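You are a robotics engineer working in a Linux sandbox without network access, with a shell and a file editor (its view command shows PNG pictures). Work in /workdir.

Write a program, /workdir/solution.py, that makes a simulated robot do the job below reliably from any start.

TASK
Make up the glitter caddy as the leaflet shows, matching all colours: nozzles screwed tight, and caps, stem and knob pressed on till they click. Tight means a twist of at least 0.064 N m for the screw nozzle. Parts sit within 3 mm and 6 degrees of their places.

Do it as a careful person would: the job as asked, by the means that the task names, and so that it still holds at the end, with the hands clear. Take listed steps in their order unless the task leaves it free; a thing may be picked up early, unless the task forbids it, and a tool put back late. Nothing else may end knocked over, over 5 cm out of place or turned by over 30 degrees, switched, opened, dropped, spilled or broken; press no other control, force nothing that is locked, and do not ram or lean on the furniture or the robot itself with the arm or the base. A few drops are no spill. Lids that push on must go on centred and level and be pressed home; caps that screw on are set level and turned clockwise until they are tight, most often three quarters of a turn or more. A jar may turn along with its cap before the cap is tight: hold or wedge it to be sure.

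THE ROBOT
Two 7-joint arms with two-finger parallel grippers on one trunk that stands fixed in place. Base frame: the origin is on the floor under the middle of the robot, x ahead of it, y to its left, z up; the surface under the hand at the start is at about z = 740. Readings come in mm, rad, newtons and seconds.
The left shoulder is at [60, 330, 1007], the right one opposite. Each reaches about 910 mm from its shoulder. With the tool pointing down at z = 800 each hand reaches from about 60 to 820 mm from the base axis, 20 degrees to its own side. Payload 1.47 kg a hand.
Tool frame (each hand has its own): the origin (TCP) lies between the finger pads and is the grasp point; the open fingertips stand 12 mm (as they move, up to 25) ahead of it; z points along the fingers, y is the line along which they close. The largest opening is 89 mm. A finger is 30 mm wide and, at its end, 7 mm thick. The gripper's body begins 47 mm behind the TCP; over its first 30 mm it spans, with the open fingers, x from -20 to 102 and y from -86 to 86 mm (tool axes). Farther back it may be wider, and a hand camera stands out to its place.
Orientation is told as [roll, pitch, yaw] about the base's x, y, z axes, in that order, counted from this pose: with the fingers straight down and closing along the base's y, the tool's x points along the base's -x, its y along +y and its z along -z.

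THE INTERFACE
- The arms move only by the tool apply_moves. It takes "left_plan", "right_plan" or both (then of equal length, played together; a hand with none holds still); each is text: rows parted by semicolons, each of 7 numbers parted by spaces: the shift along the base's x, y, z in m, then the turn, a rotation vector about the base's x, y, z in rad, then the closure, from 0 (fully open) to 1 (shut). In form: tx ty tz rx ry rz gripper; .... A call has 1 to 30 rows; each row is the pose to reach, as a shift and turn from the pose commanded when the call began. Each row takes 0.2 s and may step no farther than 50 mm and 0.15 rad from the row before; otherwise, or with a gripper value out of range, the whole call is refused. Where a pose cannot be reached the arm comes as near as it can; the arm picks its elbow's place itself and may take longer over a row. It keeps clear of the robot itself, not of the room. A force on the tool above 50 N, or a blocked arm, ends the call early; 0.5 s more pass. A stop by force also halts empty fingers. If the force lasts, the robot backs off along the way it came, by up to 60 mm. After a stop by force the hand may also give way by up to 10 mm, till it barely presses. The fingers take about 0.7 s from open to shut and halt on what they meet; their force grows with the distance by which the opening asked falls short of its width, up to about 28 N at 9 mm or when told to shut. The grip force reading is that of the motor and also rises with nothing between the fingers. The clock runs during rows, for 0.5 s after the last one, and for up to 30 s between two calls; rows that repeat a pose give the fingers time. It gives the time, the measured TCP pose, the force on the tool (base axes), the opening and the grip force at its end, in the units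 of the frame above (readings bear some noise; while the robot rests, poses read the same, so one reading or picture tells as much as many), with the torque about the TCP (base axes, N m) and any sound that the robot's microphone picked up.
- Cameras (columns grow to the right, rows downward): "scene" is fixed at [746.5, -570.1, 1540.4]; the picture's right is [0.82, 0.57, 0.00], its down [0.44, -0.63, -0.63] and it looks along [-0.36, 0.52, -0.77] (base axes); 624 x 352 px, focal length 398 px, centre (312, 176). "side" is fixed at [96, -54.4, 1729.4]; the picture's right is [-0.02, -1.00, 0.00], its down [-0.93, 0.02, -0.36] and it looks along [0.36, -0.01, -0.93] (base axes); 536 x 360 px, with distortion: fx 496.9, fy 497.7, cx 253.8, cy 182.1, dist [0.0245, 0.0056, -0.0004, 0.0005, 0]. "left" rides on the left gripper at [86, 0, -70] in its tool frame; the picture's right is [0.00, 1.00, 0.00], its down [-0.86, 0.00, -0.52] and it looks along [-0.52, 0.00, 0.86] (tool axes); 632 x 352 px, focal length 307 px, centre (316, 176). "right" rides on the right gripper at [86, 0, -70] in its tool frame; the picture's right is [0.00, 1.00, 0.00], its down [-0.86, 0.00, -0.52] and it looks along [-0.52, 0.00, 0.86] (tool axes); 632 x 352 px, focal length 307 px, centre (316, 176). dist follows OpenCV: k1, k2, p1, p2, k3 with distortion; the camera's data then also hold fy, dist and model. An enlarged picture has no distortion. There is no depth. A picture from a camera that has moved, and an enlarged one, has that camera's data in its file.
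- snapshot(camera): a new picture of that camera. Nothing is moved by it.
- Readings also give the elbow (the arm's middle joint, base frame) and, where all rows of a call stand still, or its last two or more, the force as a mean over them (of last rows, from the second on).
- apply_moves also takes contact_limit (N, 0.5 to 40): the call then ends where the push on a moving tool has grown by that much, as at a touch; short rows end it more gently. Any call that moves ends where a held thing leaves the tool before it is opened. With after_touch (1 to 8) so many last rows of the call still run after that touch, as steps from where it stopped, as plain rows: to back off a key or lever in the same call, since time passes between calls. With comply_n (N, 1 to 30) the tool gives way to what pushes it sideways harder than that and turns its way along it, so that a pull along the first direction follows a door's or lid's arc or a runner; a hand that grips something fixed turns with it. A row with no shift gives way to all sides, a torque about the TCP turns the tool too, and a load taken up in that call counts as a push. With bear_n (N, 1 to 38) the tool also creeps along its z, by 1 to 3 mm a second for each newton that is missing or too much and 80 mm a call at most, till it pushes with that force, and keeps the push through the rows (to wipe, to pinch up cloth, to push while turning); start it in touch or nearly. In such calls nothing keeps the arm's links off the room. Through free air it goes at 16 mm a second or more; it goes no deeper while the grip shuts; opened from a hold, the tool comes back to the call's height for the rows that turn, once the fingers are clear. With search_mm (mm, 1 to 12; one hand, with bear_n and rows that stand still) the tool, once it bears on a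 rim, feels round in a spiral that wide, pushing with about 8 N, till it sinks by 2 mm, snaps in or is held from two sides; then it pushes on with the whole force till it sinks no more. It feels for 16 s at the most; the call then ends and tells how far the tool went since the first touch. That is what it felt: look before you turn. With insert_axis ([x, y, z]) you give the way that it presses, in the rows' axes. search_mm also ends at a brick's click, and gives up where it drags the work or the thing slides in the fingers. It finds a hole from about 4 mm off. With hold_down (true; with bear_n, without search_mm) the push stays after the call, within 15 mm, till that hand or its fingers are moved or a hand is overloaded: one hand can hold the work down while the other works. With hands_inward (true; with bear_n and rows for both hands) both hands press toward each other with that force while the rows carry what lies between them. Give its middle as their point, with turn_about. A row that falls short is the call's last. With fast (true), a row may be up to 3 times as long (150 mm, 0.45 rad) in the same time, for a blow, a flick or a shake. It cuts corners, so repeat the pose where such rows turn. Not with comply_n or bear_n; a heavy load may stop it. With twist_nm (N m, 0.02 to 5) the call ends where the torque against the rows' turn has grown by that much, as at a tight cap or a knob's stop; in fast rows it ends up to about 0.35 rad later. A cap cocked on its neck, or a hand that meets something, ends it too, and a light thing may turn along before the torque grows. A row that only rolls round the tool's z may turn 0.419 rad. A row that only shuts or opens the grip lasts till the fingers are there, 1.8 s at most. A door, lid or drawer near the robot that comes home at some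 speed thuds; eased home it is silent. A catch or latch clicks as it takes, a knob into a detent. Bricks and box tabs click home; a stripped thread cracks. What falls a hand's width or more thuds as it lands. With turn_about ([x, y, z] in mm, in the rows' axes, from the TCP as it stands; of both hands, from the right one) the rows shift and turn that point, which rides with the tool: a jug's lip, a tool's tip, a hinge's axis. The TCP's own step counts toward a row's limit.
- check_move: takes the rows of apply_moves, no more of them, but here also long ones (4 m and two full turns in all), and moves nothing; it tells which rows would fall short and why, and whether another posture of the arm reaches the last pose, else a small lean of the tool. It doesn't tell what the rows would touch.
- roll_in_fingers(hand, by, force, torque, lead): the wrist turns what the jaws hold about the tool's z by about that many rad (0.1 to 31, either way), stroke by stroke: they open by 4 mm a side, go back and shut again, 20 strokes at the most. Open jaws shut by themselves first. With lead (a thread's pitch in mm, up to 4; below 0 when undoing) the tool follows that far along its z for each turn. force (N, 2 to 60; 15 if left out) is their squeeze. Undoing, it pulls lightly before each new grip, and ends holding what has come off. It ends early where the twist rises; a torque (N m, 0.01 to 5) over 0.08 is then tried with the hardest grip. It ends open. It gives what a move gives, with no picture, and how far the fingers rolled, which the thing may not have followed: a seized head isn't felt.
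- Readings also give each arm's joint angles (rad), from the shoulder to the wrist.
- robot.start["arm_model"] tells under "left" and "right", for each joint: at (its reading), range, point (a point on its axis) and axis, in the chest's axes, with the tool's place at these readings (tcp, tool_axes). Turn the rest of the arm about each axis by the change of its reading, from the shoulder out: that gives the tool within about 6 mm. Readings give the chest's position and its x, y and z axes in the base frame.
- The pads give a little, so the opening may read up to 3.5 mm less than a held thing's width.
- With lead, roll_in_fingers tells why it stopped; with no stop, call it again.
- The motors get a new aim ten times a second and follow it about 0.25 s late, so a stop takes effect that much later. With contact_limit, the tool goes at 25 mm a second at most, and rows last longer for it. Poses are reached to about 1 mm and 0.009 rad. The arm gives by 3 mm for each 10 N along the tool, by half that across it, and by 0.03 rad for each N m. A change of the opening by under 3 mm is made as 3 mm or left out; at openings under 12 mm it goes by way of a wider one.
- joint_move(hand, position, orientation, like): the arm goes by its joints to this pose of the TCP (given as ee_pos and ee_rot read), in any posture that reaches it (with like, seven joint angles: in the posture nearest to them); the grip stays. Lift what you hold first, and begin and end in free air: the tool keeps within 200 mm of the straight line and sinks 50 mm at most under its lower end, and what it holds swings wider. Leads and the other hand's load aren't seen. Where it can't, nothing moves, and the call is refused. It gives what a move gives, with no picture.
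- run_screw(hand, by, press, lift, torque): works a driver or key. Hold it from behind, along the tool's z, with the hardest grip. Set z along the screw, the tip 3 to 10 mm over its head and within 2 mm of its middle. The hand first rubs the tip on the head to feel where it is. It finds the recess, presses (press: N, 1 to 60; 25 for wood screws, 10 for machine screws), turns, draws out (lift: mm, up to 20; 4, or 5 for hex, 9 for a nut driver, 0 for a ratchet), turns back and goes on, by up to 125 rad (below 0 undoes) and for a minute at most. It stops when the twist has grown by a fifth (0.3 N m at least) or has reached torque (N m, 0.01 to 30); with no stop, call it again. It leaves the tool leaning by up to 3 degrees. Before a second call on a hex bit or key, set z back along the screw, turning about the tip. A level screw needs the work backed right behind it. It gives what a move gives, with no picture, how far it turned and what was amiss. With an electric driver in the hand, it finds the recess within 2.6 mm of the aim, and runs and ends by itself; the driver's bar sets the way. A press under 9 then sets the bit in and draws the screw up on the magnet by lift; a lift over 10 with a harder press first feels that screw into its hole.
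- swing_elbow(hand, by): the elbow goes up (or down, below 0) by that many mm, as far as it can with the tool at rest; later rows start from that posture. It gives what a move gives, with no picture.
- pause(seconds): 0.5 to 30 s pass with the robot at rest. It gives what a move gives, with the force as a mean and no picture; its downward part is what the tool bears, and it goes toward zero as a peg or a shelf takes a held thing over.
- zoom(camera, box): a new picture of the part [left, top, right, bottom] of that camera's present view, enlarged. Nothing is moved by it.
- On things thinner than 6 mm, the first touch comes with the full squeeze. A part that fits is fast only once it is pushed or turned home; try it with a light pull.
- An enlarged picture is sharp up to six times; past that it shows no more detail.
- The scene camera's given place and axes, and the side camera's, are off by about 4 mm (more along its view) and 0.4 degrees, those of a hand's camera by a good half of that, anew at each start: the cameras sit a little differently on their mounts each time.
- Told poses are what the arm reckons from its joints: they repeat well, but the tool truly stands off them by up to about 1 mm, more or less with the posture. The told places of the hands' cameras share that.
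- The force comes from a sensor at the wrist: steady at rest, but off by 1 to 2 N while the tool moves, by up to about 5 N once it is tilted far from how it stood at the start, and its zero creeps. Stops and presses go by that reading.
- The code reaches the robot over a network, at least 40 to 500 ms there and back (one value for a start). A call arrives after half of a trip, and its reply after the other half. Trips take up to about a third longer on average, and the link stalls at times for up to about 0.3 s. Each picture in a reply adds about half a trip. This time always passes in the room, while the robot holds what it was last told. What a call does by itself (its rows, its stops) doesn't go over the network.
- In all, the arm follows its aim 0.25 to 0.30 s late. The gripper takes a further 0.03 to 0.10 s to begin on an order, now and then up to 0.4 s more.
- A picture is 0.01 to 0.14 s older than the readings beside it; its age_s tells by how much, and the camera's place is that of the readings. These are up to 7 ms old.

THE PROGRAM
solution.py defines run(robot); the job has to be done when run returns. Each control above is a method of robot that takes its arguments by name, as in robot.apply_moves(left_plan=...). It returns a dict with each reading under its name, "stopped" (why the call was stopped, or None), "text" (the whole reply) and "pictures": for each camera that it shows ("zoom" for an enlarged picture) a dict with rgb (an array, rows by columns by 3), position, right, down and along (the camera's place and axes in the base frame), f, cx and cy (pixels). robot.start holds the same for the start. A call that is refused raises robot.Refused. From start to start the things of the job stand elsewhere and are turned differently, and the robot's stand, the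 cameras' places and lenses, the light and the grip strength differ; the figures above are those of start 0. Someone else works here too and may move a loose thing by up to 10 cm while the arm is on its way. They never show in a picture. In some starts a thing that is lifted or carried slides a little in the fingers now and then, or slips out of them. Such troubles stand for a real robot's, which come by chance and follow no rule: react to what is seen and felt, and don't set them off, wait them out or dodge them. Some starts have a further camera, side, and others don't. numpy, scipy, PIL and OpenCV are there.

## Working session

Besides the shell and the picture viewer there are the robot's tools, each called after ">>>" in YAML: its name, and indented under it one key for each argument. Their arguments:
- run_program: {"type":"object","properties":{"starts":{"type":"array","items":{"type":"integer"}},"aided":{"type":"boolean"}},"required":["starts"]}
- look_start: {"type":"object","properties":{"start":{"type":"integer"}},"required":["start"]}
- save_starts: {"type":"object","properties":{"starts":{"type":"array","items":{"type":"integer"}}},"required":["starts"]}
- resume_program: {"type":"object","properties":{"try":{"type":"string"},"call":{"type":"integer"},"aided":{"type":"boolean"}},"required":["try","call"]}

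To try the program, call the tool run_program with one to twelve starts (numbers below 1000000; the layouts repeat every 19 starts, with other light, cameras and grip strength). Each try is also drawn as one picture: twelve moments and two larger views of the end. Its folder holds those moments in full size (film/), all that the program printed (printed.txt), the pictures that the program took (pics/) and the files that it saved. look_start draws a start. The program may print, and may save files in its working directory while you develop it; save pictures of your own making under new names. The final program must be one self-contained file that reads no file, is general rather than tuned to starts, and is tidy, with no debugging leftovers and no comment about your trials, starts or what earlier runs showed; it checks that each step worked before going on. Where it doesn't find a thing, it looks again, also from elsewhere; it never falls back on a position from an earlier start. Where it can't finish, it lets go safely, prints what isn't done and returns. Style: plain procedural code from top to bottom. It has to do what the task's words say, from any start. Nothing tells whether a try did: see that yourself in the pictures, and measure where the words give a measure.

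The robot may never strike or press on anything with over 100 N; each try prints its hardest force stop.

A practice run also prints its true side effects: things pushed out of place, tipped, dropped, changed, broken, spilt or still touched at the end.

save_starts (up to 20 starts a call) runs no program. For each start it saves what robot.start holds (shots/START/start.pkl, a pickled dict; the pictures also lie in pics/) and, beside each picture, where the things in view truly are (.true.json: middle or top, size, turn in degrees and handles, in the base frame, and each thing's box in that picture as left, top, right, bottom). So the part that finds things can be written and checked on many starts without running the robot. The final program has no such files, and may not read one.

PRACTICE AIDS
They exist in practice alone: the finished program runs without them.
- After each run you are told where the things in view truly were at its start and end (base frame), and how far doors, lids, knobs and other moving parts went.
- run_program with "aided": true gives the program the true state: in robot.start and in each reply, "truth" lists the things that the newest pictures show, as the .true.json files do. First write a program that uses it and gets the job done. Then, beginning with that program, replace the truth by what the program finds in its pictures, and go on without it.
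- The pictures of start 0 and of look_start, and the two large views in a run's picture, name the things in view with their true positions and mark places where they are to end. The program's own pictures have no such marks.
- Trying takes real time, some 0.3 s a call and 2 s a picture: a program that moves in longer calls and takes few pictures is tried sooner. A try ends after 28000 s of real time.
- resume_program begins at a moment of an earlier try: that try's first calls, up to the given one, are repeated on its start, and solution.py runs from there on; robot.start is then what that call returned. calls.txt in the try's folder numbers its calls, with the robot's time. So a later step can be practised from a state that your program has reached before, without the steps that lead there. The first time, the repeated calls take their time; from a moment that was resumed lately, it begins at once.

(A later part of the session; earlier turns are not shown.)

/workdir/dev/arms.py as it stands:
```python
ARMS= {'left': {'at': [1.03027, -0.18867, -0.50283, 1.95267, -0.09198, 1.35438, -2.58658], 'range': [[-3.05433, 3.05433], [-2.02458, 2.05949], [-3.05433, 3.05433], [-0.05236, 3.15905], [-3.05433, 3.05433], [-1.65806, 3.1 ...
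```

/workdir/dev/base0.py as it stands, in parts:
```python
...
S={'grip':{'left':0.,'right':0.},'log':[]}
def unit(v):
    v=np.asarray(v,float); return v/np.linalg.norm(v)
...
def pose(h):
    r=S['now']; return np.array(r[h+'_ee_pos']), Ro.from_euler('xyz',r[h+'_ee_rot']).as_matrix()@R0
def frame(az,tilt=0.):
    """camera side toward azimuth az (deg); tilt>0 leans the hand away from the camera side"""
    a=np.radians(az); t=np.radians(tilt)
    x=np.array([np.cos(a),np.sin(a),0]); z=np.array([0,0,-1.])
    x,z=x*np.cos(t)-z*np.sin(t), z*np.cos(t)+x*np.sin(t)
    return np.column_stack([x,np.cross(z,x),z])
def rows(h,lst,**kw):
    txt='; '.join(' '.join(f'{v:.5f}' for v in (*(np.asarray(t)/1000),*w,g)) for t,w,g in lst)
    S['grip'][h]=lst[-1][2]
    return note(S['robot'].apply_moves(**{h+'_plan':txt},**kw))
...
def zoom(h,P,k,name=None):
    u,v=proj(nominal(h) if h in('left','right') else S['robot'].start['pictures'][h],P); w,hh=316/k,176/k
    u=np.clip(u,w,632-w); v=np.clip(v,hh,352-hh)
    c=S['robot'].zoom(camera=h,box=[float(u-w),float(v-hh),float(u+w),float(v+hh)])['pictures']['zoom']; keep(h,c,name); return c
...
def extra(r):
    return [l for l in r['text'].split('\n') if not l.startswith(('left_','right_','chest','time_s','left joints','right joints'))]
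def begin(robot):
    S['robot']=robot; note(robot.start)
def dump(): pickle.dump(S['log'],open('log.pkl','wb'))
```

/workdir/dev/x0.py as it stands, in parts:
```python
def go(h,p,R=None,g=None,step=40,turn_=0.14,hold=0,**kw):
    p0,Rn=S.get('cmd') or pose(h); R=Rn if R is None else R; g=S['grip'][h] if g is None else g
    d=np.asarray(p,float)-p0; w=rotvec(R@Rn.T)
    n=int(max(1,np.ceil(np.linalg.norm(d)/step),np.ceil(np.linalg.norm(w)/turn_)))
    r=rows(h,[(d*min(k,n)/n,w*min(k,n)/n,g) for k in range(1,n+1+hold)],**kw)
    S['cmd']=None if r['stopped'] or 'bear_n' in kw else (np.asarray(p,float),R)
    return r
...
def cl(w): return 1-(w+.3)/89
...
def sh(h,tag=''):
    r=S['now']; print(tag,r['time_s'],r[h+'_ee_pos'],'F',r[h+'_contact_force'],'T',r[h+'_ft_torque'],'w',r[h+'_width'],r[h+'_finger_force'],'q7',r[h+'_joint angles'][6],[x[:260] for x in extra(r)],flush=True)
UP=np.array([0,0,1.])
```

```bash
cd /workdir; cat dev/e6.py dev/e7.py; cat dev/fit0.py; tail -5 runs/009_start0/calls.txt; tail -30 runs/009_start0/printed.txt
```

```text
Z=np.zeros(3)
def tr(r): 
    return [(t['name'],t['centre'],t['yaw'],t['tilt']) for t in r.get('truth',[]) if abs(t['centre'][0]-539)<5 and abs(t['centre'][1]+44)<6]
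def run(robot):
    begin(robot); h='left'; S['arms']=ARMS; S['grip'][h]=1
    N=np.array([539.2,-44.5,820.6]); stop=False
    for stroke in range(5):
        rows(h,[(Z,Z,cl(28))]); 
        n=10 if stroke==0 else 12
        rows(h,[(Z,[0,0,.4*i],cl(28)) for i in range(1,n+1)]); rows(h,[(Z,Z,1)]); sh(h,'regrip')
        for k in range(3):
            r=rows(h,[(Z,[0,0,-.2*i],1) for i in range(1,9)],bear_n=10,twist_nm=.08); sh(h,f'turn{stroke}.{k}')
            print('    ',tr(r))
            if r['stopped']: stop=True; break
        r=robot.snapshot(camera=h); print(tr(r)); keep(h,r['pictures'][h],'s')
        if stop: break
    dump()
Z=np.zeros(3)
def tr(r): 
    return [(t['centre'],t['yaw'],t['tilt']) for t in r.get('truth',[]) if abs(t['centre'][0]-539)<5 and abs(t['centre'][1]+44)<6]
def run(robot):
    begin(robot); h='left'; S['arms']=ARMS; S['grip'][h]=1
    stop=False; z=844.5; F=10
    for stroke in range(4):
        rows(h,[([0,0,.6*F],Z,1),([0,0,.6*F+4],Z,cl(28))]+[([0,0,.6*F+4],[0,0,.4*i],cl(28)) for i in range(1,13)]); sh(h,'back')
        S['cmd']=None; go(h,[538.9,-43.6,z],frame(120)); go(h,[538.9,-43.6,z],g=1); sh(h,'regrip'); F=15
        for k in range(6):
            r=rows(h,[(Z,[0,0,-.1*i],1) for i in range(1,9)],bear_n=F,twist_nm=.07); sh(h,f'turn{stroke}.{k}')
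            print('    ',tr(r))
            if r['stopped']: stop=True; break
        z-=1.1
        if stop: break
    for k in range(8):
        r=rows(h,[(Z,[0,0,-.05],1)]*3,bear_n=F); sh(h,f'more{k}'); print('    ',tr(r))
    zoom(h,[539,-44,815],2.2,'end')
    dump()
import numpy as np, cv2, pickle, sys
from scipy.spatial.transform import Rotation as Ro
from scipy.optimize import least_squares
from scipy.ndimage import map_coordinates, gaussian_filter1d
sys.path.insert(0,'/workdir'); from mont import mont
np.set_printoptions(precision=3,suppress=True,linewidth=200)
def unit(v):
    v=np.asarray(v,float); return v/np.linalg.norm(v,axis=-1,keepdims=True)
def proj(c,P):
    d=np.asarray(P,float)-c['position']; z=d@c['along']
    return np.stack([c['cx']+c['f']*(d@c['right'])/z,c['cy']+c['f']*(d@c['down'])/z],-1)-PIX
PIX=0.5
def corrected(c,d):
    M=np.column_stack([c['right'],c['down'],c['along']]); M=Ro.from_matrix(M).as_matrix()
    N=M@Ro.from_rotvec(d[3:6]).as_matrix()
    return dict(c,position=c['position']+M@d[:3],right=N[:,0],down=N[:,1],along=N[:,2],f=c['f']*(1+(d[6] if len(d)>6 else 0)))
def edges(c,uv,n,L):
    im=np.sqrt(c['rgb'].astype('f4')/255)
    t=np.arange(-L,L+.01,.5); tan=n[:,::-1]*[1,-1]
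    prof=0
    for s in(-1,0,1):
        q=uv[:,None]+n[:,None]*t[:,None]+s*tan[:,None]
        prof=prof+cv2.remap(im,q[...,0].astype('f4'),q[...,1].astype('f4'),cv2.INTER_LINEAR,borderMode=cv2.BORDER_REPLICATE)/3
    g=np.linalg.norm(gaussian_filter1d(prof,1.5,axis=1,order=1,mode='nearest'),axis=2)
    k=np.argmax((g*np.exp(-.5*(t/L)**2))[:,1:-1],1)+1; i=np.arange(len(k))
    a,b,e=g[i,k-1],g[i,k],g[i,k+1]
    off=t[k]+.25*np.clip((a-e)/np.minimum(a-2*b+e,-1e-9),-2,2)
    H,W=im.shape[:2]; ok=(uv[:,0]>3)&(uv[:,0]<W-4)&(uv[:,1]>3)&(uv[:,1]<H-4)
    return off,np.minimum(b/.015,1)*ok
def basis(a):
    e=unit(np.cross(a,[0.3,0.5,0.81] )); return e,np.cross(a,e)
def outline(c,prof,p,a,n=90):
    """returns (h index fraction, radial unit vectors) of silhouette samples"""
    prof=np.asarray(prof,float); e1,e2=basis(a); ph=np.arange(n)*2*np.pi/n
    E=np.cos(ph)[:,None]*e1+np.sin(ph)[:,None]*e2
    rings=[proj(c,p+h*a+r*E) for h,r in prof]
    M=np.zeros(c['rgb'].shape[:2],np.uint8)
    for A,B in zip(rings,rings[1:]):
        cv2.fillConvexPoly(M,cv2.convexHull((np.vstack([A,B])*16).round().astype('i4')),255,cv2.LINE_8,4)
    s=[];e=[];tan=[]
    for k in range(len(prof)):
        st=max(1,int(round(12/max(prof[k][1],1))))
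        s+= [k]*len(E[::st]); e+=list(E[::st]); tan+=list(np.cross(a,E[::st]))
    for k in range(len(prof)-1):
        dh,dr=prof[k+1]-prof[k]
        if abs(dh)<1e-3: continue
        d=p+prof[k][0]*a-c['position']; x,y=d@e1,d@e2
        v=(dr/dh*(a@d)-prof[k][1])/np.hypot(x,y)
        if abs(v)>=1: continue
        m=max(1,int(np.hypot(dh,dr)/.8))
        for sg in(1,-1):
            f=np.arctan2(y,x)+sg*np.arccos(v); ee=np.cos(f)*e1+np.sin(f)*e2
            s+=list(k+(np.arange(m)+.5)/m); e+=[ee]*m; tan+=[unit(dh*a+dr*ee)]*m
    s=np.array(s,float); e=np.array(e); tan=np.array(tan)
    X=surf(prof,p,a,s,e); uv=proj(c,X); t=unit(proj(c,X+.01*tan)-uv); nn=t[:,::-1]*[1,-1]
    def at(q): return map_coordinates(M,[q[:,1],q[:,0]],order=0)>0
    o1,o2=at(uv+1.6*nn),at(uv-1.6*nn); nn[o1]*=-1; k=o1!=o2
    return s[k],e[k],nn[k]
def surf(prof,p,a,s,e):
    prof=np.asarray(prof,float); i=np.arange(len(prof)); e=unit(e-(e@a)[:,None]*a)
    return p+np.interp(s,i,prof[:,0])[:,None]*a+np.interp(s,i,prof[:,1])[:,None]*e
def draw(c,uvs,scale=1):
    im=cv2.resize(c['rgb'][...,::-1],None,fx=scale,fy=scale,interpolation=cv2.INTER_CUBIC)
    for u,v in (uvs+.5)*scale-.5: cv2.circle(im,(int(u*16),int(v*16)),12,(0,255,0),-1,cv2.LINE_AA,4)
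    return im
105 174.2 s apply_moves
106 175.4 s apply_moves
107 176.7 s apply_moves
108 177.9 s apply_moves
109 178.0 s zoom
back 152.5 [538.8, -43.5, 843.3] F [-0.3, 0.3, -0.2] T [-0.04, -0.04, 0.0] w 28.5 0.1 q7 2.658 []
regrip 154.4 [538.9, -43.6, 841.7] F [-0.3, 0.2, 0.0] T [-0.03, -0.02, 0.0] w 19.1 27.3 q7 2.653 []
turn3.0 156.6 [540.5, -44.4, 841.2] F [-2.7, 3.2, 14.0] T [-0.03, 0.11, 0.01] w 19.1 28.2 q7 1.915 []
     [([539.0, -45.0, 790.0], 95.0, 1), ([540.0, -46.0, 829.0], -117.0, 2)]
turn3.1 158.8 [541.2, -44.3, 840.7] F [-3.1, 3.3, 15.1] T [0.05, 0.12, 0.01] w 19.1 28.0 q7 1.183 []
     [([540.0, -45.0, 790.0], 94.0, 1), ([540.0, -45.0, 828.0], -162.0, 1)]
turn3.2 161.1 [541.2, -44.8, 840.3] F [-1.9, 2.1, 14.1] T [-0.01, 0.0, 0.01] w 19.1 28.3 q7 0.445 []
     [([540.0, -45.0, 790.0], 94.0, 0), ([540.0, -45.0, 828.0], 153.0, 1)]
turn3.3 163.3 [540.7, -45.4, 839.7] F [-3.5, 3.3, 15.3] T [0.02, 0.04, 0.01] w 19.1 28.2 q7 -0.297 []
     [([540.0, -45.0, 790.0], 94.0, 0), ([540.0, -45.0, 828.0], 107.0, 0)]
turn3.4 165.6 [539.8, -45.5, 839.2] F [-3.9, 3.8, 15.2] T [-0.01, 0.14, 0.02] w 19.1 28.0 q7 -1.026 []
     [([540.0, -45.0, 790.0], 93.0, 0), ([540.0, -45.0, 828.0], 62.0, 0)]
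turn3.5 167.8 [539.3, -45.0, 838.9] F [-3.6, 3.2, 15.2] T [0.02, 0.08, 0.01] w 19.1 28.0 q7 -1.765 []
     [([540.0, -45.0, 790.0], 93.0, 1), ([540.0, -45.0, 827.0], 16.0, 1)]
more0 169.2 [539.7, -45.0, 839.1] F [-4.3, 4.2, 16.4] T [0.11, 0.08, 0.01] w 19.1 27.7 q7 -1.813 []
     [([540.0, -45.0, 790.0], 93.0, 1), ([540.0, -45.0, 827.0], 13.0, 1)]
more1 170.5 [539.4, -44.8, 839.0] F [-3.5, 3.5, 13.9] T [0.04, 0.1, 0.01] w 19.1 28.3 q7 -1.857 []
     [([540.0, -45.0, 790.0], 93.0, 0), ([540.0, -45.0, 827.0], 10.0, 0)]
more2 171.7 [539.5, -44.9, 839.0] F [-3.8, 3.3, 14.5] T [0.03, 0.1, 0.0] w 19.1 28.0 q7 -1.904 []
     [([540.0, -45.0, 790.0], 93.0, 1), ([540.0, -45.0, 827.0], 7.0, 1)]
more3 173.0 [539.7, -44.9, 839.0] F [-3.4, 3.4, 14.6] T [0.06, 0.05, 0.01] w 19.1 27.8 q7 -1.948 []
     [([540.0, -45.0, 790.0], 93.0, 1), ([540.0, -45.0, 827.0], 5.0, 1)]
more4 174.2 [539.8, -44.8, 839.0] F [-3.4, 4.0, 15.5] T [0.07, 0.03, 0.01] w 19.1 27.5 q7 -1.997 []
     [([540.0, -45.0, 790.0], 93.0, 1), ([540.0, -45.0, 827.0], 2.0, 1)]
more5 175.4 [539.7, -45.1, 838.9] F [-4.3, 4.6, 15.6] T [0.14, 0.08, 0.01] w 19.1 27.5 q7 -2.042 []
     [([540.0, -45.0, 790.0], 92.0, 1), ([540.0, -45.0, 827.0], -1.0, 1)]
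more6 176.7 [539.8, -45.0, 838.9] F [-4.3, 4.2, 15.7] T [0.09, 0.09, 0.01] w 19.1 27.8 q7 -2.089 []
     [([540.0, -45.0, 790.0], 92.0, 1), ([540.0, -45.0, 827.0], -4.0, 1)]
more7 177.9 [539.7, -44.9, 838.8] F [-4.6, 4.4, 15.7] T [0.09, 0.1, 0.01] w 19.1 27.5 q7 -2.128 []
     [([540.0, -45.0, 790.0], 92.0, 1), ([540.0, -45.0, 827.0], -6.0, 1)]
```

```bash
cd /workdir; cat > dev/e8.py <<'E'
Z=np.zeros(3)
def tr(r): 
    return [(t['centre'],t['yaw'],t['tilt']) for t in r.get('truth',[]) if abs(t['centre'][0]-539)<5 and abs(t['centre'][1]+44)<6]
def run(robot):
    begin(robot); h='left'; S['arms']=ARMS; S['grip'][h]=1
    stop=False; z=841.5; F=15
    for stroke in range(2):
        rows(h,[([0,0,.6*F],Z,1),([0,0,.6*F+4],Z,cl(28))]+[([0,0,.6*F+4],[0,0,.4*i],cl(28)) for i in range(1,13)]); sh(h,'back')
        S['cmd']=None; go(h,[538.9,-43.6,z],frame(120)); go(h,[538.9,-43.6,z],g=1); sh(h,'regrip'); F=15
        for k in range(6):
            r=rows(h,[(Z,[0,0,-.2*i],1) for i in range(1,5)],bear_n=F,twist_nm=.07); sh(h,f'turn{stroke}.{k}')
            print('    ',tr(r))
            if r['stopped']: stop=True; break
        z-=.5
        if stop: break
    for k in range(4):
        r=rows(h,[(Z,[0,0,-.05],1)]*3,bear_n=F); sh(h,f'more{k}'); print('    ',tr(r))
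    zoom(h,[539,-44,815],2.2,'end')
    dump()
E
cat dev/base0.py dev/arms.py dev/kin0.py dev/x0.py dev/e8.py > solution.py
```

```text
(no output)
```

>>> resume_program:
  try: "009_start0"
  call: 108
  aided: true

```text
start 0: the program ran to its end; ended at 197 s after 13 calls; force stops 0; side effects: gel nozzle red is still touched; picture: runs/010_start0/film.png
truly, at the start (base frame, mm): cup caddy middle [491.0, -16.0, 762.0], turned -90.0 degrees; glitter bottle middle [594.0, 112.0, 777.0], turned -176.0 degrees; glitter bottle middle [639.0, -142.0, 761.0], turned -38.0 degrees; glitter bottle middle [586.0, -334.0, 777.0], turned -15.0 degrees; glitter bottle middle [596.0, 231.0, 777.0], turned -152.0 degrees; glitter bottle middle [548.0, 245.0, 777.0], turned 23.0 degrees; glitter bottle middle [391.0, -214.0, 777.0], turned 105.0 degrees; screw nozzle middle [442.0, 208.0, 756.0], turned 49.0 degrees; nozzle cap middle [466.0, -259.0, 753.0], turned 42.0 degrees; screw nozzle middle [542.0, -295.0, 756.0], turned 11.0 degrees; nozzle cap middle [481.0, 288.0, 753.0], turned -3.0 degrees; screw nozzle middle [267.0, -128.0, 755.0], turned -151.0 degrees; nozzle cap middle [416.0, -127.0, 753.0], turned 14.0 degrees; screw nozzle middle [396.0, -402.0, 750.0], turned 120.0 degrees; nozzle cap middle [444.0, -167.0, 753.0], turned -99.0 degrees; screw nozzle middle [357.0, -34.0, 756.0], turned 5.0 degrees
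truly, at the end (base frame, mm): cup caddy middle [492.0, -17.0, 762.0], turned -90.0 degrees; glitter bottle middle [540.0, -45.0, 790.0], turned 83.0 degrees; glitter bottle middle [639.0, -142.0, 761.0], turned -37.0 degrees; glitter bottle middle [586.0, -334.0, 777.0], turned -15.0 degrees; glitter bottle middle [596.0, 231.0, 777.0], turned -152.0 degrees; glitter bottle middle [548.0, 245.0, 777.0], turned 23.0 degrees; glitter bottle middle [391.0, -214.0, 777.0], turned 105.0 degrees; screw nozzle middle [541.0, -46.0, 826.0], turned 114.0 degrees; nozzle cap middle [468.0, -259.0, 753.0], turned -12.0 degrees; screw nozzle middle [541.0, -293.0, 756.0], turned 104.0 degrees; nozzle cap middle [482.0, 291.0, 753.0], turned 76.0 degrees; screw nozzle middle [267.0, -128.0, 755.0], turned -151.0 degrees; nozzle cap middle [418.0, -129.0, 753.0], turned -53.0 degrees; screw nozzle middle [396.0, -402.0, 750.0], turned 120.0 degrees; nozzle cap middle [446.0, -169.0, 753.0], turned -39.0 degrees; screw nozzle middle [357.0, -32.0, 756.0], turned 97.0 degrees
back 181.4 [539.3, -43.2, 841.7] F [0.0, 0.5, 0.4] T [-0.07, -0.01, 0.0] w 28.5 0.0 q7 2.288 []
regrip 183.7 [539.0, -44.0, 841.8] F [-0.1, 0.4, 0.0] T [-0.07, 0.01, -0.01] w 19.1 28.4 q7 2.653 []
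turn0.0 185.1 [540.8, -44.0, 841.1] F [-3.1, 4.3, 14.2] T [0.06, 0.08, 0.01] w 19.1 27.8 q7 1.916 []
     [([540.0, -45.0, 790.0], 89.0, 0), ([540.0, -45.0, 827.0], -52.0, 0)]
turn0.1 186.5 [541.1, -44.1, 840.7] F [-1.8, 2.9, 13.6] T [0.03, 0.03, 0.0] w 19.1 28.5 q7 1.178 []
     [([540.0, -45.0, 790.0], 89.0, 0), ([540.0, -45.0, 827.0], -98.0, 0)]
turn0.2 188.0 [541.1, -44.8, 840.4] F [-3.2, 3.3, 15.0] T [0.05, 0.02, -0.01] w 19.1 27.7 q7 0.436 []
     [([540.0, -45.0, 790.0], 88.0, 0), ([540.0, -45.0, 827.0], -144.0, 0)]
turn0.3 189.4 [540.7, -45.3, 840.2] F [-3.2, 3.5, 15.0] T [0.0, 0.07, 0.01] w 19.1 27.4 q7 -0.293 []
     [([540.0, -45.0, 790.0], 88.0, 0), ([540.0, -45.0, 826.0], 170.0, 0)]
turn0.4 191.3 [540.4, -45.1, 839.9] F [-0.3, 0.3, 0.5] T [-0.03, -0.01, 0.0] w 19.1 28.1 q7 -1.025 ['stopped in row 4 (left hand): the torque grew by the amount asked; the commanded pose is now the measured one']
     [([540.0, -45.0, 790.0], 86.0, 0), ([540.0, -45.0, 826.0], 125.0, 0)]
more0 192.6 [540.8, -45.6, 839.9] F [-6.2, 6.1, 16.4] T [0.18, 0.22, 0.03] w 19.1 27.6 q7 -1.063 []
     [([540.0, -45.0, 790.0], 84.0, 1), ([541.0, -46.0, 826.0], 123.0, 1)]
more1 193.8 [541.0, -46.1, 839.9] F [-6.0, 5.6, 15.0] T [0.15, 0.21, 0.04] w 19.1 28.0 q7 -1.108 []
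     [([540.0, -45.0, 790.0], 84.0, 1), ([541.0, -46.0, 826.0], 120.0, 1)]
more2 195.1 [541.0, -46.1, 839.8] F [-5.6, 5.0, 15.8] T [0.15, 0.22, 0.05] w 19.5 27.3 q7 -1.159 []
     [([540.0, -45.0, 790.0], 83.0, 1), ([541.0, -46.0, 826.0], 117.0, 1)]
more3 196.3 [540.8, -46.3, 839.8] F [-5.1, 4.9, 16.1] T [0.11, 0.19, 0.06] w 19.5 28.0 q7 -1.203 []
     [([540.0, -45.0, 790.0], 83.0, 1), ([541.0, -46.0, 826.0], 114.0, 1)]
```

View /workdir/start0/pics/000_scene.png

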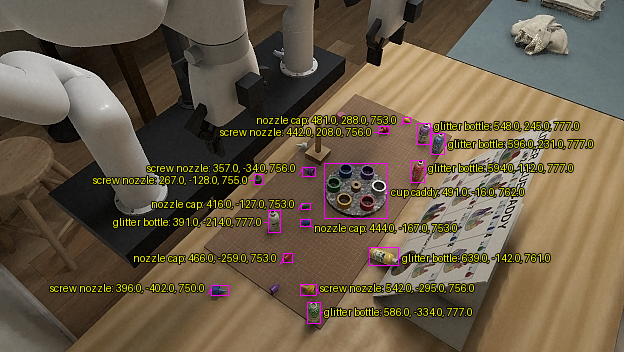

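```bash
cd /workdir; cat runs/010_start0/calls.txt | tail -4; cat > dev/e9.py <<'E'
Z=np.zeros(3)
def tr(r): 
    return [(t['centre'],t['yaw'],t['tilt']) for t in r.get('truth',[]) if abs(t['centre'][0]-539)<5 and abs(t['centre'][1]+44)<6]
def run(robot):
    begin(robot); h='left'; S['arms']=ARMS; S['grip'][h]=1
    print(robot.start['text']); print(robot.start['left_ft_torque'])
    F=15
    for k in range(14):
        r=rows(h,[(Z,[0,0,-.05],1),(Z,[0,0,-.1],1),(Z,[0,0,-.1],1)],bear_n=F); sh(h,f'more{k}'); print('    ',tr(r))
    zoom(h,[539,-44,815],2.2,'end')
    dump()
E
cat dev/base0.py dev/arms.py dev/kin0.py dev/x0.py dev/e9.py > solution.py
```

```text
118 193.8 s apply_moves
119 195.1 s apply_moves
120 196.3 s apply_moves
121 196.4 s zoom
```

>>> resume_program:
  try: "010_start0"
  call: 120
  aided: true

```text
start 0: the program ran to its end; ended at 214 s after 15 calls; force stops 0; side effects: gel nozzle red is still touched; picture: runs/011_start0/film.png
truly, at the start (base frame, mm): cup caddy middle [491.0, -16.0, 762.0], turned -90.0 degrees; glitter bottle middle [594.0, 112.0, 777.0], turned -176.0 degrees; glitter bottle middle [639.0, -142.0, 761.0], turned -38.0 degrees; glitter bottle middle [586.0, -334.0, 777.0], turned -15.0 degrees; glitter bottle middle [596.0, 231.0, 777.0], turned -152.0 degrees; glitter bottle middle [548.0, 245.0, 777.0], turned 23.0 degrees; glitter bottle middle [391.0, -214.0, 777.0], turned 105.0 degrees; screw nozzle middle [442.0, 208.0, 756.0], turned 49.0 degrees; nozzle cap middle [466.0, -259.0, 753.0], turned 42.0 degrees; screw nozzle middle [542.0, -295.0, 756.0], turned 11.0 degrees; nozzle cap middle [481.0, 288.0, 753.0], turned -3.0 degrees; screw nozzle middle [267.0, -128.0,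 755.0], turned -151.0 degrees; nozzle cap middle [416.0, -127.0, 753.0], turned 14.0 degrees; screw nozzle middle [396.0, -402.0, 750.0], turned 120.0 degrees; nozzle cap middle [444.0, -167.0, 753.0], turned -99.0 degrees; screw nozzle middle [357.0, -34.0, 756.0], turned 5.0 degrees
truly, at the end (base frame, mm): cup caddy middle [493.0, -18.0, 762.0], turned -91.0 degrees; glitter bottle middle [541.0, -46.0, 790.0], turned 28.0 degrees; glitter bottle middle [639.0, -142.0, 761.0], turned -37.0 degrees; glitter bottle middle [586.0, -334.0, 777.0], turned -15.0 degrees; glitter bottle middle [596.0, 231.0, 777.0], turned -152.0 degrees; glitter bottle middle [548.0, 245.0, 777.0], turned 23.0 degrees; glitter bottle middle [391.0, -214.0, 777.0], turned 105.0 degrees; screw nozzle middle [542.0, -46.0, 826.0], turned 53.0 degrees; nozzle cap middle [469.0, -259.0, 753.0], turned -12.0 degrees; screw nozzle middle [541.0, -293.0, 756.0], turned 104.0 degrees; nozzle cap middle [482.0, 290.0, 753.0], turned 76.0 degrees; screw nozzle middle [267.0, -128.0, 755.0], turned -151.0 degrees; nozzle cap middle [418.0, -129.0, 753.0], turned -53.0 degrees; screw nozzle middle [396.0, -402.0, 750.0], turned 120.0 degrees; nozzle cap middle [446.0, -169.0, 753.0], turned -39.0 degrees; screw nozzle middle [357.0, -32.0, 756.0], turned 97.0 degrees
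0.0, 1.0, -0.0001], [-0.0004, 0.0001, 1.0]]
[0.11, 0.19, 0.06]
more0 197.6 [540.6, -46.2, 839.6] F [-6.4, 5.9, 16.3] T [0.15, 0.2, 0.09] w 19.5 27.6 q7 -1.295 []
     [([541.0, -46.0, 790.0], 81.0, 1), ([541.0, -46.0, 826.0], 108.0, 1)]
more1 198.8 [540.8, -46.2, 839.5] F [-5.0, 5.0, 15.4] T [0.14, 0.18, 0.07] w 19.5 27.6 q7 -1.388 []
     [([541.0, -45.0, 790.0], 79.0, 2), ([541.0, -46.0, 826.0], 104.0, 2)]
more2 200.0 [540.8, -45.9, 839.4] F [-5.3, 4.9, 15.2] T [0.15, 0.21, 0.05] w 19.5 27.9 q7 -1.478 []
     [([541.0, -45.0, 790.0], 74.0, 2), ([541.0, -46.0, 826.0], 98.0, 2)]
more3 201.3 [540.9, -45.8, 839.2] F [-4.8, 4.6, 13.9] T [0.14, 0.14, 0.03] w 19.5 28.0 q7 -1.574 []
     [([541.0, -45.0, 790.0], 71.0, 2), ([541.0, -46.0, 826.0], 95.0, 2)]
more4 202.5 [541.1, -45.8, 838.9] F [-4.8, 4.4, 14.4] T [0.17, 0.15, 0.04] w 19.5 28.1 q7 -1.665 []
     [([541.0, -45.0, 790.0], 68.0, 2), ([542.0, -46.0, 826.0], 92.0, 2)]
more5 203.8 [541.1, -46.2, 838.3] F [-4.3, 4.2, 14.2] T [0.14, 0.14, 0.03] w 19.1 28.1 q7 -1.761 []
     [([541.0, -46.0, 790.0], 66.0, 1), ([541.0, -46.0, 826.0], 90.0, 1)]
more6 205.0 [541.3, -45.8, 837.6] F [-4.7, 4.6, 14.0] T [0.15, 0.13, 0.04] w 19.1 28.0 q7 -1.848 []
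     [([541.0, -46.0, 790.0], 64.0, 1), ([541.0, -46.0, 826.0], 89.0, 1)]
more7 206.2 [541.3, -45.7, 837.2] F [-5.7, 5.4, 15.3] T [0.17, 0.2, 0.07] w 19.1 28.2 q7 -1.944 []
     [([541.0, -46.0, 790.0], 61.0, 1), ([541.0, -46.0, 826.0], 85.0, 1)]
more8 207.5 [541.4, -45.6, 837.1] F [-5.2, 6.0, 15.2] T [0.25, 0.16, 0.06] w 19.1 28.1 q7 -2.033 []
     [([541.0, -46.0, 790.0], 56.0, 1), ([541.0, -46.0, 826.0], 81.0, 1)]
more9 208.7 [541.4, -45.4, 837.0] F [-5.4, 5.7, 14.9] T [0.21, 0.15, 0.05] w 19.1 27.9 q7 -2.128 []
     [([541.0, -45.0, 790.0], 51.0, 1), ([542.0, -46.0, 826.0], 75.0, 1)]
more10 209.9 [541.6, -45.7, 837.0] F [-4.0, 4.5, 13.6] T [0.13, 0.09, 0.03] w 19.1 27.8 q7 -2.22 []
     [([541.0, -46.0, 790.0], 45.0, 1), ([542.0, -46.0, 826.0], 69.0, 1)]
more11 211.2 [541.4, -45.9, 837.0] F [-4.1, 4.7, 14.5] T [0.13, 0.09, 0.03] w 19.1 27.8 q7 -2.309 []
     [([541.0, -46.0, 790.0], 40.0, 1), ([542.0, -46.0, 826.0], 64.0, 1)]
more12 212.4 [541.5, -45.6, 836.9] F [-4.1, 4.7, 15.2] T [0.15, 0.11, 0.04] w 19.1 27.8 q7 -2.405 []
     [([541.0, -46.0, 790.0], 34.0, 1), ([542.0, -46.0, 826.0], 58.0, 1)]
more13 213.7 [541.9, -45.7, 837.0] F [-3.6, 5.1, 14.4] T [0.2, 0.1, 0.04] w 19.1 28.5 q7 -2.498 []
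     [([541.0, -46.0, 790.0], 28.0, 1), ([542.0, -46.0, 826.0], 53.0, 1)]
```

```bash
cd /workdir; cat runs/010_start0/calls.txt | tail -9; cat > dev/e9.py <<'E'
Z=np.zeros(3)
def tr(r): 
    return [(t['centre'],t['yaw'],t['tilt']) for t in r.get('truth',[]) if abs(t['centre'][0]-539)<9 and abs(t['centre'][1]+44)<9]
def run(robot):
    begin(robot); h='left'; S['arms']=ARMS; S['grip'][h]=1
    F=26
    for k in range(14):
        r=rows(h,[(Z,[0,0,-.05],1),(Z,[0,0,-.1],1),(Z,[0,0,-.1],1)],bear_n=F); sh(h,f'more{k}'); print('    ',tr(r))
    dump()
E
cat dev/base0.py dev/arms.py dev/kin0.py dev/x0.py dev/e9.py > solution.py
```

```text
113 186.5 s apply_moves
114 188.0 s apply_moves
115 189.4 s apply_moves
116 191.3 s apply_moves
117 192.6 s apply_moves
118 193.8 s apply_moves
119 195.1 s apply_moves
120 196.3 s apply_moves
121 196.4 s zoom
```

>>> resume_program:
  try: "010_start0"
  call: 116
  aided: true

```text
start 0: the program ran to its end; ended at 209 s after 14 calls; force stops 0; side effects: gel bottle red is still touched; gel nozzle red is still touched; picture: runs/012_start0/film.png
truly, at the start (base frame, mm): cup caddy middle [491.0, -16.0, 762.0], turned -90.0 degrees; glitter bottle middle [594.0, 112.0, 777.0], turned -176.0 degrees; glitter bottle middle [639.0, -142.0, 761.0], turned -38.0 degrees; glitter bottle middle [586.0, -334.0, 777.0], turned -15.0 degrees; glitter bottle middle [596.0, 231.0, 777.0], turned -152.0 degrees; glitter bottle middle [548.0, 245.0, 777.0], turned 23.0 degrees; glitter bottle middle [391.0, -214.0, 777.0], turned 105.0 degrees; screw nozzle middle [442.0, 208.0, 756.0], turned 49.0 degrees; nozzle cap middle [466.0, -259.0, 753.0], turned 42.0 degrees; screw nozzle middle [542.0, -295.0,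 756.0], turned 11.0 degrees; nozzle cap middle [481.0, 288.0, 753.0], turned -3.0 degrees; screw nozzle middle [267.0, -128.0, 755.0], turned -151.0 degrees; nozzle cap middle [416.0, -127.0, 753.0], turned 14.0 degrees; screw nozzle middle [396.0, -402.0, 750.0], turned 120.0 degrees; nozzle cap middle [444.0, -167.0, 753.0], turned -99.0 degrees; screw nozzle middle [357.0, -34.0, 756.0], turned 5.0 degrees
truly, at the end (base frame, mm): cup caddy middle [497.0, -16.0, 762.0], turned -93.0 degrees; glitter bottle middle [544.0, -47.0, 789.0], turned 41.0 degrees; glitter bottle middle [639.0, -142.0, 761.0], turned -36.0 degrees; glitter bottle middle [586.0, -334.0, 777.0], turned -15.0 degrees; glitter bottle middle [596.0, 231.0, 777.0], turned -152.0 degrees; glitter bottle middle [548.0, 245.0, 777.0], turned 23.0 degrees; glitter bottle middle [391.0, -214.0, 777.0], turned 105.0 degrees; screw nozzle middle [544.0, -47.0, 826.0], turned 65.0 degrees; nozzle cap middle [469.0, -259.0, 753.0], turned -12.0 degrees; screw nozzle middle [541.0, -293.0, 755.0], turned 104.0 degrees; nozzle cap middle [482.0, 290.0, 753.0], turned 76.0 degrees; screw nozzle middle [267.0, -128.0, 755.0], turned -151.0 degrees; nozzle cap middle [418.0, -129.0, 753.0], turned -53.0 degrees; screw nozzle middle [396.0, -402.0, 750.0], turned 120.0 degrees; nozzle cap middle [446.0, -169.0, 753.0], turned -39.0 degrees; screw nozzle middle [357.0, -32.0, 755.0], turned 97.0 degrees
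more0 192.6 [540.9, -46.4, 838.2] F [-8.1, 7.6, 21.5] T [0.17, 0.26, -0.01] w 19.5 28.1 q7 -1.11 []
     [([540.0, -45.0, 790.0], 84.0, 1), ([541.0, -46.0, 826.0], 121.0, 1)]
more1 193.8 [540.6, -46.9, 834.2] F [-8.6, 7.1, 21.7] T [0.21, 0.34, -0.01] w 19.5 28.0 q7 -1.203 []
     [([541.0, -45.0, 790.0], 84.0, 2), ([541.0, -46.0, 826.0], 121.0, 1)]
more2 195.1 [540.4, -47.3, 832.6] F [-10.6, 7.8, 25.2] T [0.24, 0.39, 0.08] w 19.1 28.0 q7 -1.285 []
     [([541.0, -45.0, 790.0], 84.0, 1), ([541.0, -46.0, 826.0], 120.0, 1)]
more3 196.3 [539.7, -47.1, 832.1] F [-10.5, 8.2, 24.9] T [0.2, 0.39, 0.13] w 19.1 27.8 q7 -1.381 []
     [([541.0, -45.0, 789.0], 83.0, 1), ([541.0, -46.0, 826.0], 119.0, 1)]
more4 197.6 [539.8, -47.0, 831.9] F [-11.7, 8.4, 26.1] T [0.21, 0.35, 0.14] w 18.7 28.5 q7 -1.475 []
     [([541.0, -45.0, 789.0], 82.0, 0), ([541.0, -46.0, 826.0], 114.0, 0)]
more5 198.8 [540.2, -46.9, 831.8] F [-10.5, 7.9, 24.3] T [0.22, 0.3, 0.16] w 18.7 27.7 q7 -1.564 []
     [([542.0, -46.0, 789.0], 80.0, 0), ([542.0, -46.0, 826.0], 109.0, 0)]
more6 200.0 [540.4, -46.9, 831.8] F [-10.8, 8.7, 25.9] T [0.24, 0.34, 0.17] w 18.7 28.2 q7 -1.655 []
     [([542.0, -46.0, 789.0], 77.0, 0), ([542.0, -46.0, 826.0], 104.0, 0)]
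more7 201.3 [540.6, -46.6, 831.7] F [-10.5, 8.9, 25.8] T [0.27, 0.31, 0.15] w 19.1 28.7 q7 -1.749 []
     [([543.0, -46.0, 789.0], 74.0, 0), ([543.0, -46.0, 826.0], 98.0, 0)]
more8 202.5 [540.9, -46.4, 831.7] F [-9.8, 8.2, 24.4] T [0.35, 0.18, 0.16] w 19.1 28.3 q7 -1.84 []
     [([543.0, -46.0, 789.0], 69.0, 0), ([543.0, -46.0, 826.0], 93.0, 0)]
more9 203.8 [540.9, -46.7, 831.6] F [-9.6, 7.7, 24.5] T [0.34, 0.18, 0.18] w 19.1 27.9 q7 -1.93 []
     [([543.0, -46.0, 789.0], 63.0, 0), ([543.0, -46.0, 826.0], 87.0, 0)]
more10 205.0 [541.0, -46.6, 831.6] F [-10.2, 8.9, 25.9] T [0.35, 0.12, 0.15] w 19.1 27.9 q7 -2.026 []
     [([543.0, -47.0, 789.0], 58.0, 0), ([543.0, -47.0, 826.0], 82.0, 0)]
more11 206.2 [541.1, -46.2, 831.6] F [-9.6, 9.0, 26.2] T [0.34, 0.17, 0.13] w 19.1 28.0 q7 -2.115 []
     [([544.0, -46.0, 789.0], 52.0, 0), ([544.0, -46.0, 826.0], 76.0, 0)]
more12 207.5 [541.5, -46.2, 831.8] F [-9.2, 9.2, 26.1] T [0.33, 0.13, 0.1] w 19.1 27.9 q7 -2.211 []
     [([544.0, -46.0, 789.0], 46.0, 0), ([544.0, -47.0, 826.0], 70.0, 0)]
more13 208.7 [541.6, -46.4, 831.8] F [-8.5, 8.4, 24.8] T [0.32, 0.14, 0.15] w 19.1 27.5 q7 -2.302 []
     [([544.0, -47.0, 789.0], 41.0, 0), ([544.0, -47.0, 826.0], 65.0, 0)]
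```

```bash
cd /workdir; cat > dev/e9.py <<'E'
Z=np.zeros(3)
def tr(r): 
    return [(t['centre'],t['yaw'],t['tilt']) for t in r.get('truth',[]) if abs(t['centre'][0]-539)<12 and abs(t['centre'][1]+44)<12 or 'caddy' in t['name']]
def sh2(h,tag):
    r=S['now']; p,R=pose(h); print(tag,p,'F',R.T@r[h+'_contact_force'],'T',R.T@r[h+'_ft_torque'],'w',r[h+'_width'],r['stopped'],extra(r),'\n      ',tr(r))
def run(robot):
    begin(robot); h='left'; S['arms']=ARMS; S['grip'][h]=1
    p,R=pose(h); print(R)
    inward=unit([492-540,-17+45,0]); y=R[:,1]*np.sign(R[:,1]@inward); print(y,inward)
    F=10
    rows(h,[(Z,Z,1)]*3,bear_n=F); sh2(h,'bear')
    for t in (2,2,1.5,1.5):
        p,R=pose(h)
        w=np.cross(UP,y)*np.radians(t)
        rows(h,[(Z,w/2,1),(Z,w,1),(Z,w,1)],bear_n=F,turn_about=[0,0,768-p[2]]); sh2(h,'tilt')
        for k in range(3):
            p,R=pose(h); a=R[:,2]
            r=rows(h,[(Z,a*.05,1),(Z,a*.1,1),(Z,a*.1,1)],bear_n=F); sh2(h,f'more{k}')
    dump()
E
cat dev/base0.py dev/arms.py dev/kin0.py dev/x0.py dev/e9.py > solution.py
```

```text
(no output)
```

>>> resume_program:
  try: "010_start0"
  call: 116
  aided: true

```text
start 0: the program ran to its end; ended at 213 s after 17 calls; force stops 0; side effects: gel nozzle red is still touched; picture: runs/013_start0/film.png
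truly, at the start (base frame, mm): cup caddy middle [491.0, -16.0, 762.0], turned -90.0 degrees; glitter bottle middle [594.0, 112.0, 777.0], turned -176.0 degrees; glitter bottle middle [639.0, -142.0, 761.0], turned -38.0 degrees; glitter bottle middle [586.0, -334.0, 777.0], turned -15.0 degrees; glitter bottle middle [596.0, 231.0, 777.0], turned -152.0 degrees; glitter bottle middle [548.0, 245.0, 777.0], turned 23.0 degrees; glitter bottle middle [391.0, -214.0, 777.0], turned 105.0 degrees; screw nozzle middle [442.0, 208.0, 756.0], turned 49.0 degrees; nozzle cap middle [466.0, -259.0, 753.0], turned 42.0 degrees; screw nozzle middle [542.0, -295.0, 756.0], turned 11.0 degrees; nozzle cap middle [481.0, 288.0, 753.0], turned -3.0 degrees; screw nozzle middle [267.0, -128.0, 755.0], turned -151.0 degrees; nozzle cap middle [416.0, -127.0, 753.0], turned 14.0 degrees; screw nozzle middle [396.0, -402.0, 750.0], turned 120.0 degrees; nozzle cap middle [444.0, -167.0, 753.0], turned -99.0 degrees; screw nozzle middle [357.0, -34.0, 756.0], turned 5.0 degrees
truly, at the end (base frame, mm): cup caddy middle [492.0, -17.0, 762.0], turned -90.0 degrees; glitter bottle middle [539.0, -46.0, 790.0], turned 21.0 degrees; glitter bottle middle [639.0, -142.0, 761.0], turned -37.0 degrees; glitter bottle middle [586.0, -334.0, 777.0], turned -15.0 degrees; glitter bottle middle [596.0, 231.0, 777.0], turned -152.0 degrees; glitter bottle middle [548.0, 245.0, 777.0], turned 23.0 degrees; glitter bottle middle [391.0, -214.0, 777.0], turned 105.0 degrees; screw nozzle middle [538.0, -45.0, 826.0], turned 56.0 degrees; nozzle cap middle [468.0, -259.0, 753.0], turned -12.0 degrees; screw nozzle middle [541.0, -293.0, 756.0], turned 104.0 degrees; nozzle cap middle [482.0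, 291.0, 753.0], turned 76.0 degrees; screw nozzle middle [267.0, -128.0, 755.0], turned -151.0 degrees; nozzle cap middle [418.0, -129.0, 753.0], turned -53.0 degrees; screw nozzle middle [396.0, -402.0, 750.0], turned 120.0 degrees; nozzle cap middle [446.0, -169.0, 753.0], turned -39.0 degrees; screw nozzle middle [357.0, -32.0, 756.0], turned 97.0 degrees
45.0, 789.0], 73.0, 0), ([540.0, -45.0, 826.0], 108.0, 0)]
tilt [537.  -44.6 839.6] F [-1.023  0.518 -8.652] T [-0.095 -0.03   0.004] w 19.5 None [] 
       [([492.0, -17.0, 762.0], -90.0, 0), ([539.0, -45.0, 790.0], 73.0, 1), ([538.0, -45.0, 826.0], 108.0, 2)]
more0 [537.2 -44.7 839.5] F [-0.887  0.589 -8.348] T [-0.091 -0.012  0.004] w 19.5 None [] 
       [([492.0, -17.0, 762.0], -90.0, 0), ([539.0, -45.0, 790.0], 67.0, 1), ([539.0, -45.0, 826.0], 102.0, 1)]
more1 [537.1 -45.  839.4] F [ -1.145   1.291 -10.587] T [-0.162  0.013 -0.004] w 19.5 None [] 
       [([492.0, -17.0, 762.0], -90.0, 0), ([539.0, -46.0, 790.0], 62.0, 1), ([539.0, -46.0, 826.0], 97.0, 1)]
more2 [538.  -44.7 839.1] F [-0.237  0.572 -9.863] T [-0.133  0.024 -0.016] w 19.5 None [] 
       [([492.0, -17.0, 762.0], -90.0, 0), ([540.0, -46.0, 790.0], 56.0, 0), ([539.0, -45.0, 826.0], 91.0, 0)]
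tilt [535.9 -44.3 839.3] F [-1.091  0.744 -9.661] T [-0.14   0.02   0.007] w 19.5 None [] 
       [([492.0, -17.0, 762.0], -90.0, 0), ([539.0, -45.0, 790.0], 56.0, 2), ([538.0, -45.0, 826.0], 91.0, 2)]
more0 [536.3 -44.5 839.2] F [-0.541  0.324 -9.647] T [-0.086  0.006 -0.004] w 19.5 None [] 
       [([492.0, -17.0, 762.0], -90.0, 0), ([539.0, -46.0, 790.0], 50.0, 1), ([538.0, -45.0, 826.0], 85.0, 1)]
more1 [536.1 -44.5 839.2] F [-1.657 -0.811 -8.86 ] T [-0.055 -0.07   0.01 ] w 19.5 None [] 
       [([492.0, -17.0, 762.0], -90.0, 0), ([539.0, -46.0, 790.0], 44.0, 1), ([538.0, -45.0, 826.0], 79.0, 1)]
more2 [536.3 -44.5 839. ] F [-0.492  0.081 -9.824] T [-0.093  0.02  -0.003] w 19.5 None [] 
       [([492.0, -17.0, 762.0], -90.0, 0), ([539.0, -46.0, 790.0], 38.0, 1), ([538.0, -45.0, 826.0], 73.0, 1)]
tilt [534.8 -43.7 839.1] F [-1.691  0.012 -9.507] T [-0.03   0.     0.013] w 19.5 None [] 
       [([492.0, -17.0, 762.0], -90.0, 0), ([538.0, -45.0, 790.0], 38.0, 2), ([537.0, -45.0, 826.0], 73.0, 2)]
more0 [534.6 -43.9 839.1] F [-1.658 -0.325 -8.665] T [-0.023 -0.037 -0.004] w 19.5 None [] 
       [([492.0, -17.0, 762.0], -90.0, 0), ([538.0, -45.0, 790.0], 33.0, 2), ([537.0, -45.0, 826.0], 68.0, 2)]
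more1 [535.1 -44.2 838.9] F [-1.934 -0.394 -9.324] T [ 0.017 -0.048  0.001] w 19.5 None [] 
       [([492.0, -17.0, 762.0], -90.0, 0), ([538.0, -46.0, 790.0], 27.0, 1), ([538.0, -45.0, 826.0], 62.0, 1)]
more2 [535.1 -44.1 838.7] F [ -1.964   0.242 -10.253] T [-0.046 -0.072  0.01 ] w 19.5 None [] 
       [([492.0, -17.0, 762.0], -90.0, 0), ([539.0, -46.0, 790.0], 21.0, 1), ([538.0, -45.0, 826.0], 56.0, 1)]
```

```bash
cd /workdir; cat > dev/e9.py <<'E'
Z=np.zeros(3)
def tr(r): 
    return [(t['centre'],t['yaw'],t['tilt']) for t in r.get('truth',[]) if abs(t['centre'][0]-539)<12 and abs(t['centre'][1]+44)<12 or 'caddy' in t['name']]
def sh2(h,tag):
    r=S['now']; p,R=pose(h); print(tag,p,'F',r[h+'_contact_force'],'T',R.T@r[h+'_ft_torque'],'w',r[h+'_width'],(r['stopped'] or '')[:30],tr(r))
def run(robot):
    begin(robot); h='left'; S['arms']=ARMS; S['grip'][h]=1
    p,R=pose(h)
    d=unit([540-60,-45-330,0])
    F=11
    rows(h,[(Z,Z,1)]*3,bear_n=F); sh2(h,'bear')
    for t in range(7):
        p,R=pose(h)
        w=np.cross(UP,d)*np.radians(.8)
        r=rows(h,[(d*.3,w,1)]*3,bear_n=F,turn_about=[0,0,768-p[2]]); sh2(h,'tilt')
        if -np.dot(r[h+'_contact_force'],d)>7: break
    for tw in (.07,.08,.09,.1,.11,.12,.14,.16):
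        p,R=pose(h); a=R[:,2]
        r=rows(h,[(Z,a*.04*i,1) for i in range(1,9)],bear_n=F,twist_nm=tw); sh2(h,f'tw{tw}')
        r=rows(h,[(Z,Z,1)]*3,bear_n=F); sh2(h,f'   ')
    dump()
E
cat dev/base0.py dev/arms.py dev/kin0.py dev/x0.py dev/e9.py > solution.py
```

```text
(no output)
```

>>> resume_program:
  try: "010_start0"
  call: 116
  aided: true

```text
start 0: the program ran to its end; ended at 220 s after 19 calls; force stops 0; side effects: gel nozzle red is still touched; picture: runs/014_start0/film.png
truly, at the start (base frame, mm): cup caddy middle [491.0, -16.0, 762.0], turned -90.0 degrees; glitter bottle middle [594.0, 112.0, 777.0], turned -176.0 degrees; glitter bottle middle [639.0, -142.0, 761.0], turned -38.0 degrees; glitter bottle middle [586.0, -334.0, 777.0], turned -15.0 degrees; glitter bottle middle [596.0, 231.0, 777.0], turned -152.0 degrees; glitter bottle middle [548.0, 245.0, 777.0], turned 23.0 degrees; glitter bottle middle [391.0, -214.0, 777.0], turned 105.0 degrees; screw nozzle middle [442.0, 208.0, 756.0], turned 49.0 degrees; nozzle cap middle [466.0, -259.0, 753.0], turned 42.0 degrees; screw nozzle middle [542.0, -295.0, 756.0], turned 11.0 degrees; nozzle cap middle [481.0, 288.0, 753.0], turned -3.0 degrees; screw nozzle middle [267.0, -128.0, 755.0], turned -151.0 degrees; nozzle cap middle [416.0, -127.0, 753.0], turned 14.0 degrees; screw nozzle middle [396.0, -402.0, 750.0], turned 120.0 degrees; nozzle cap middle [444.0, -167.0, 753.0], turned -99.0 degrees; screw nozzle middle [357.0, -34.0, 756.0], turned 5.0 degrees
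truly, at the end (base frame, mm): cup caddy middle [493.0, -18.0, 762.0], turned -90.0 degrees; glitter bottle middle [541.0, -47.0, 790.0], turned 37.0 degrees; glitter bottle middle [639.0, -142.0, 761.0], turned -38.0 degrees; glitter bottle middle [586.0, -334.0, 777.0], turned -15.0 degrees; glitter bottle middle [596.0, 231.0, 777.0], turned -152.0 degrees; glitter bottle middle [548.0, 245.0, 777.0], turned 23.0 degrees; glitter bottle middle [391.0, -214.0, 777.0], turned 105.0 degrees; screw nozzle middle [542.0, -49.0, 827.0], turned 61.0 degrees; nozzle cap middle [468.0, -259.0, 753.0], turned -12.0 degrees; screw nozzle middle [541.0, -293.0, 756.0], turned 104.0 degrees; nozzle cap middle [482.0, 290.0, 753.0], turned 76.0 degrees; screw nozzle middle [267.0, -128.0, 755.0], turned -151.0 degrees; nozzle cap middle [418.0, -129.0, 753.0], turned -53.0 degrees; screw nozzle middle [396.0, -402.0, 750.0], turned 120.0 degrees; nozzle cap middle [446.0, -169.0, 753.0], turned -39.0 degrees; screw nozzle middle [357.0, -32.0, 756.0], turned 97.0 degrees
 3), ([542.0, -47.0, 827.0], 121.0, 3)]
    [542.1 -47.8 839.8] F [-4.3, 4.4, 11.6] T [-0.215  0.007 -0.008] w 19.5  [([492.0, -17.0, 762.0], -90.0, 0), ([541.0, -46.0, 790.0], 85.0, 3), ([542.0, -48.0, 827.0], 121.0, 3)]
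tw0.09 [541.9 -47.6 839.8] F [-0.8, 0.6, 1.2] T [0.018 0.014 0.   ] w 19.5 stopped in row 3 (left hand):  [([492.0, -17.0, 762.0], -90.0, 0), ([541.0, -46.0, 790.0], 86.0, 3), ([542.0, -47.0, 827.0], 118.0, 3)]
    [542.1 -47.9 839.7] F [-4.9, 4.9, 13.2] T [-0.281 -0.03  -0.008] w 19.5  [([492.0, -17.0, 762.0], -90.0, 0), ([541.0, -46.0, 790.0], 86.0, 3), ([542.0, -48.0, 827.0], 118.0, 3)]
tw0.1 [541.9 -48.  839.8] F [-0.6, 0.4, 1.5] T [-0.012  0.04   0.011] w 19.5 stopped in row 3 (left hand):  [([492.0, -17.0, 762.0], -90.0, 0), ([541.0, -46.0, 790.0], 85.0, 4), ([542.0, -48.0, 827.0], 116.0, 4)]
    [542.2 -48.3 839.8] F [-4.0, 4.2, 11.8] T [-0.268  0.007  0.003] w 19.5  [([492.0, -17.0, 762.0], -90.0, 0), ([541.0, -46.0, 790.0], 85.0, 4), ([542.0, -48.0, 827.0], 116.0, 4)]
tw0.11 [541.9 -48.3 840.1] F [-0.4, 0.4, 1.2] T [-0.016  0.032  0.001] w 19.5 stopped in row 3 (left hand):  [([492.0, -17.0, 762.0], -90.0, 0), ([541.0, -46.0, 790.0], 86.0, 4), ([542.0, -48.0, 827.0], 115.0, 4)]
    [542.1 -48.6 840.1] F [-4.0, 4.2, 11.6] T [-0.242 -0.001 -0.007] w 19.5  [([492.0, -17.0, 762.0], -90.0, 0), ([541.0, -46.0, 790.0], 86.0, 4), ([542.0, -48.0, 827.0], 115.0, 4)]
tw0.12 [542.1 -48.9 839.9] F [-5.0, 3.9, 11.7] T [-0.245  0.092 -0.116] w 19.5  [([492.0, -17.0, 762.0], -90.0, 0), ([541.0, -46.0, 790.0], 72.0, 4), ([542.0, -49.0, 827.0], 97.0, 4)]
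    [542.2 -49.2 839.9] F [-4.5, 3.7, 11.5] T [-0.25   0.098 -0.026] w 19.5  [([492.0, -18.0, 762.0], -90.0, 0), ([541.0, -47.0, 790.0], 72.0, 4), ([542.0, -49.0, 827.0], 97.0, 4)]
tw0.14 [542.3 -48.7 839.8] F [-3.2, 3.5, 9.9] T [-0.181  0.063 -0.038] w 19.5  [([493.0, -18.0, 762.0], -90.0, 0), ([541.0, -46.0, 790.0], 55.0, 4), ([542.0, -49.0, 827.0], 79.0, 4)]
    [542.3 -49.  839.8] F [-3.2, 3.7, 10.2] T [-0.204  0.042 -0.039] w 19.5  [([493.0, -18.0, 762.0], -90.0, 0), ([541.0, -47.0, 790.0], 55.0, 4), ([542.0, -49.0, 827.0], 79.0, 4)]
tw0.16 [542.4 -48.4 839.7] F [-2.5, 3.9, 10.4] T [-0.134  0.037 -0.05 ] w 19.5  [([493.0, -18.0, 762.0], -90.0, 0), ([541.0, -47.0, 790.0], 37.0, 4), ([542.0, -49.0, 827.0], 61.0, 4)]
    [542.4 -48.6 839.7] F [-2.3, 3.8, 10.6] T [-0.135  0.047 -0.04 ] w 19.5  [([493.0, -18.0, 762.0], -90.0, 0), ([541.0, -47.0, 790.0], 37.0, 4), ([542.0, -49.0, 827.0], 61.0, 4)]
```

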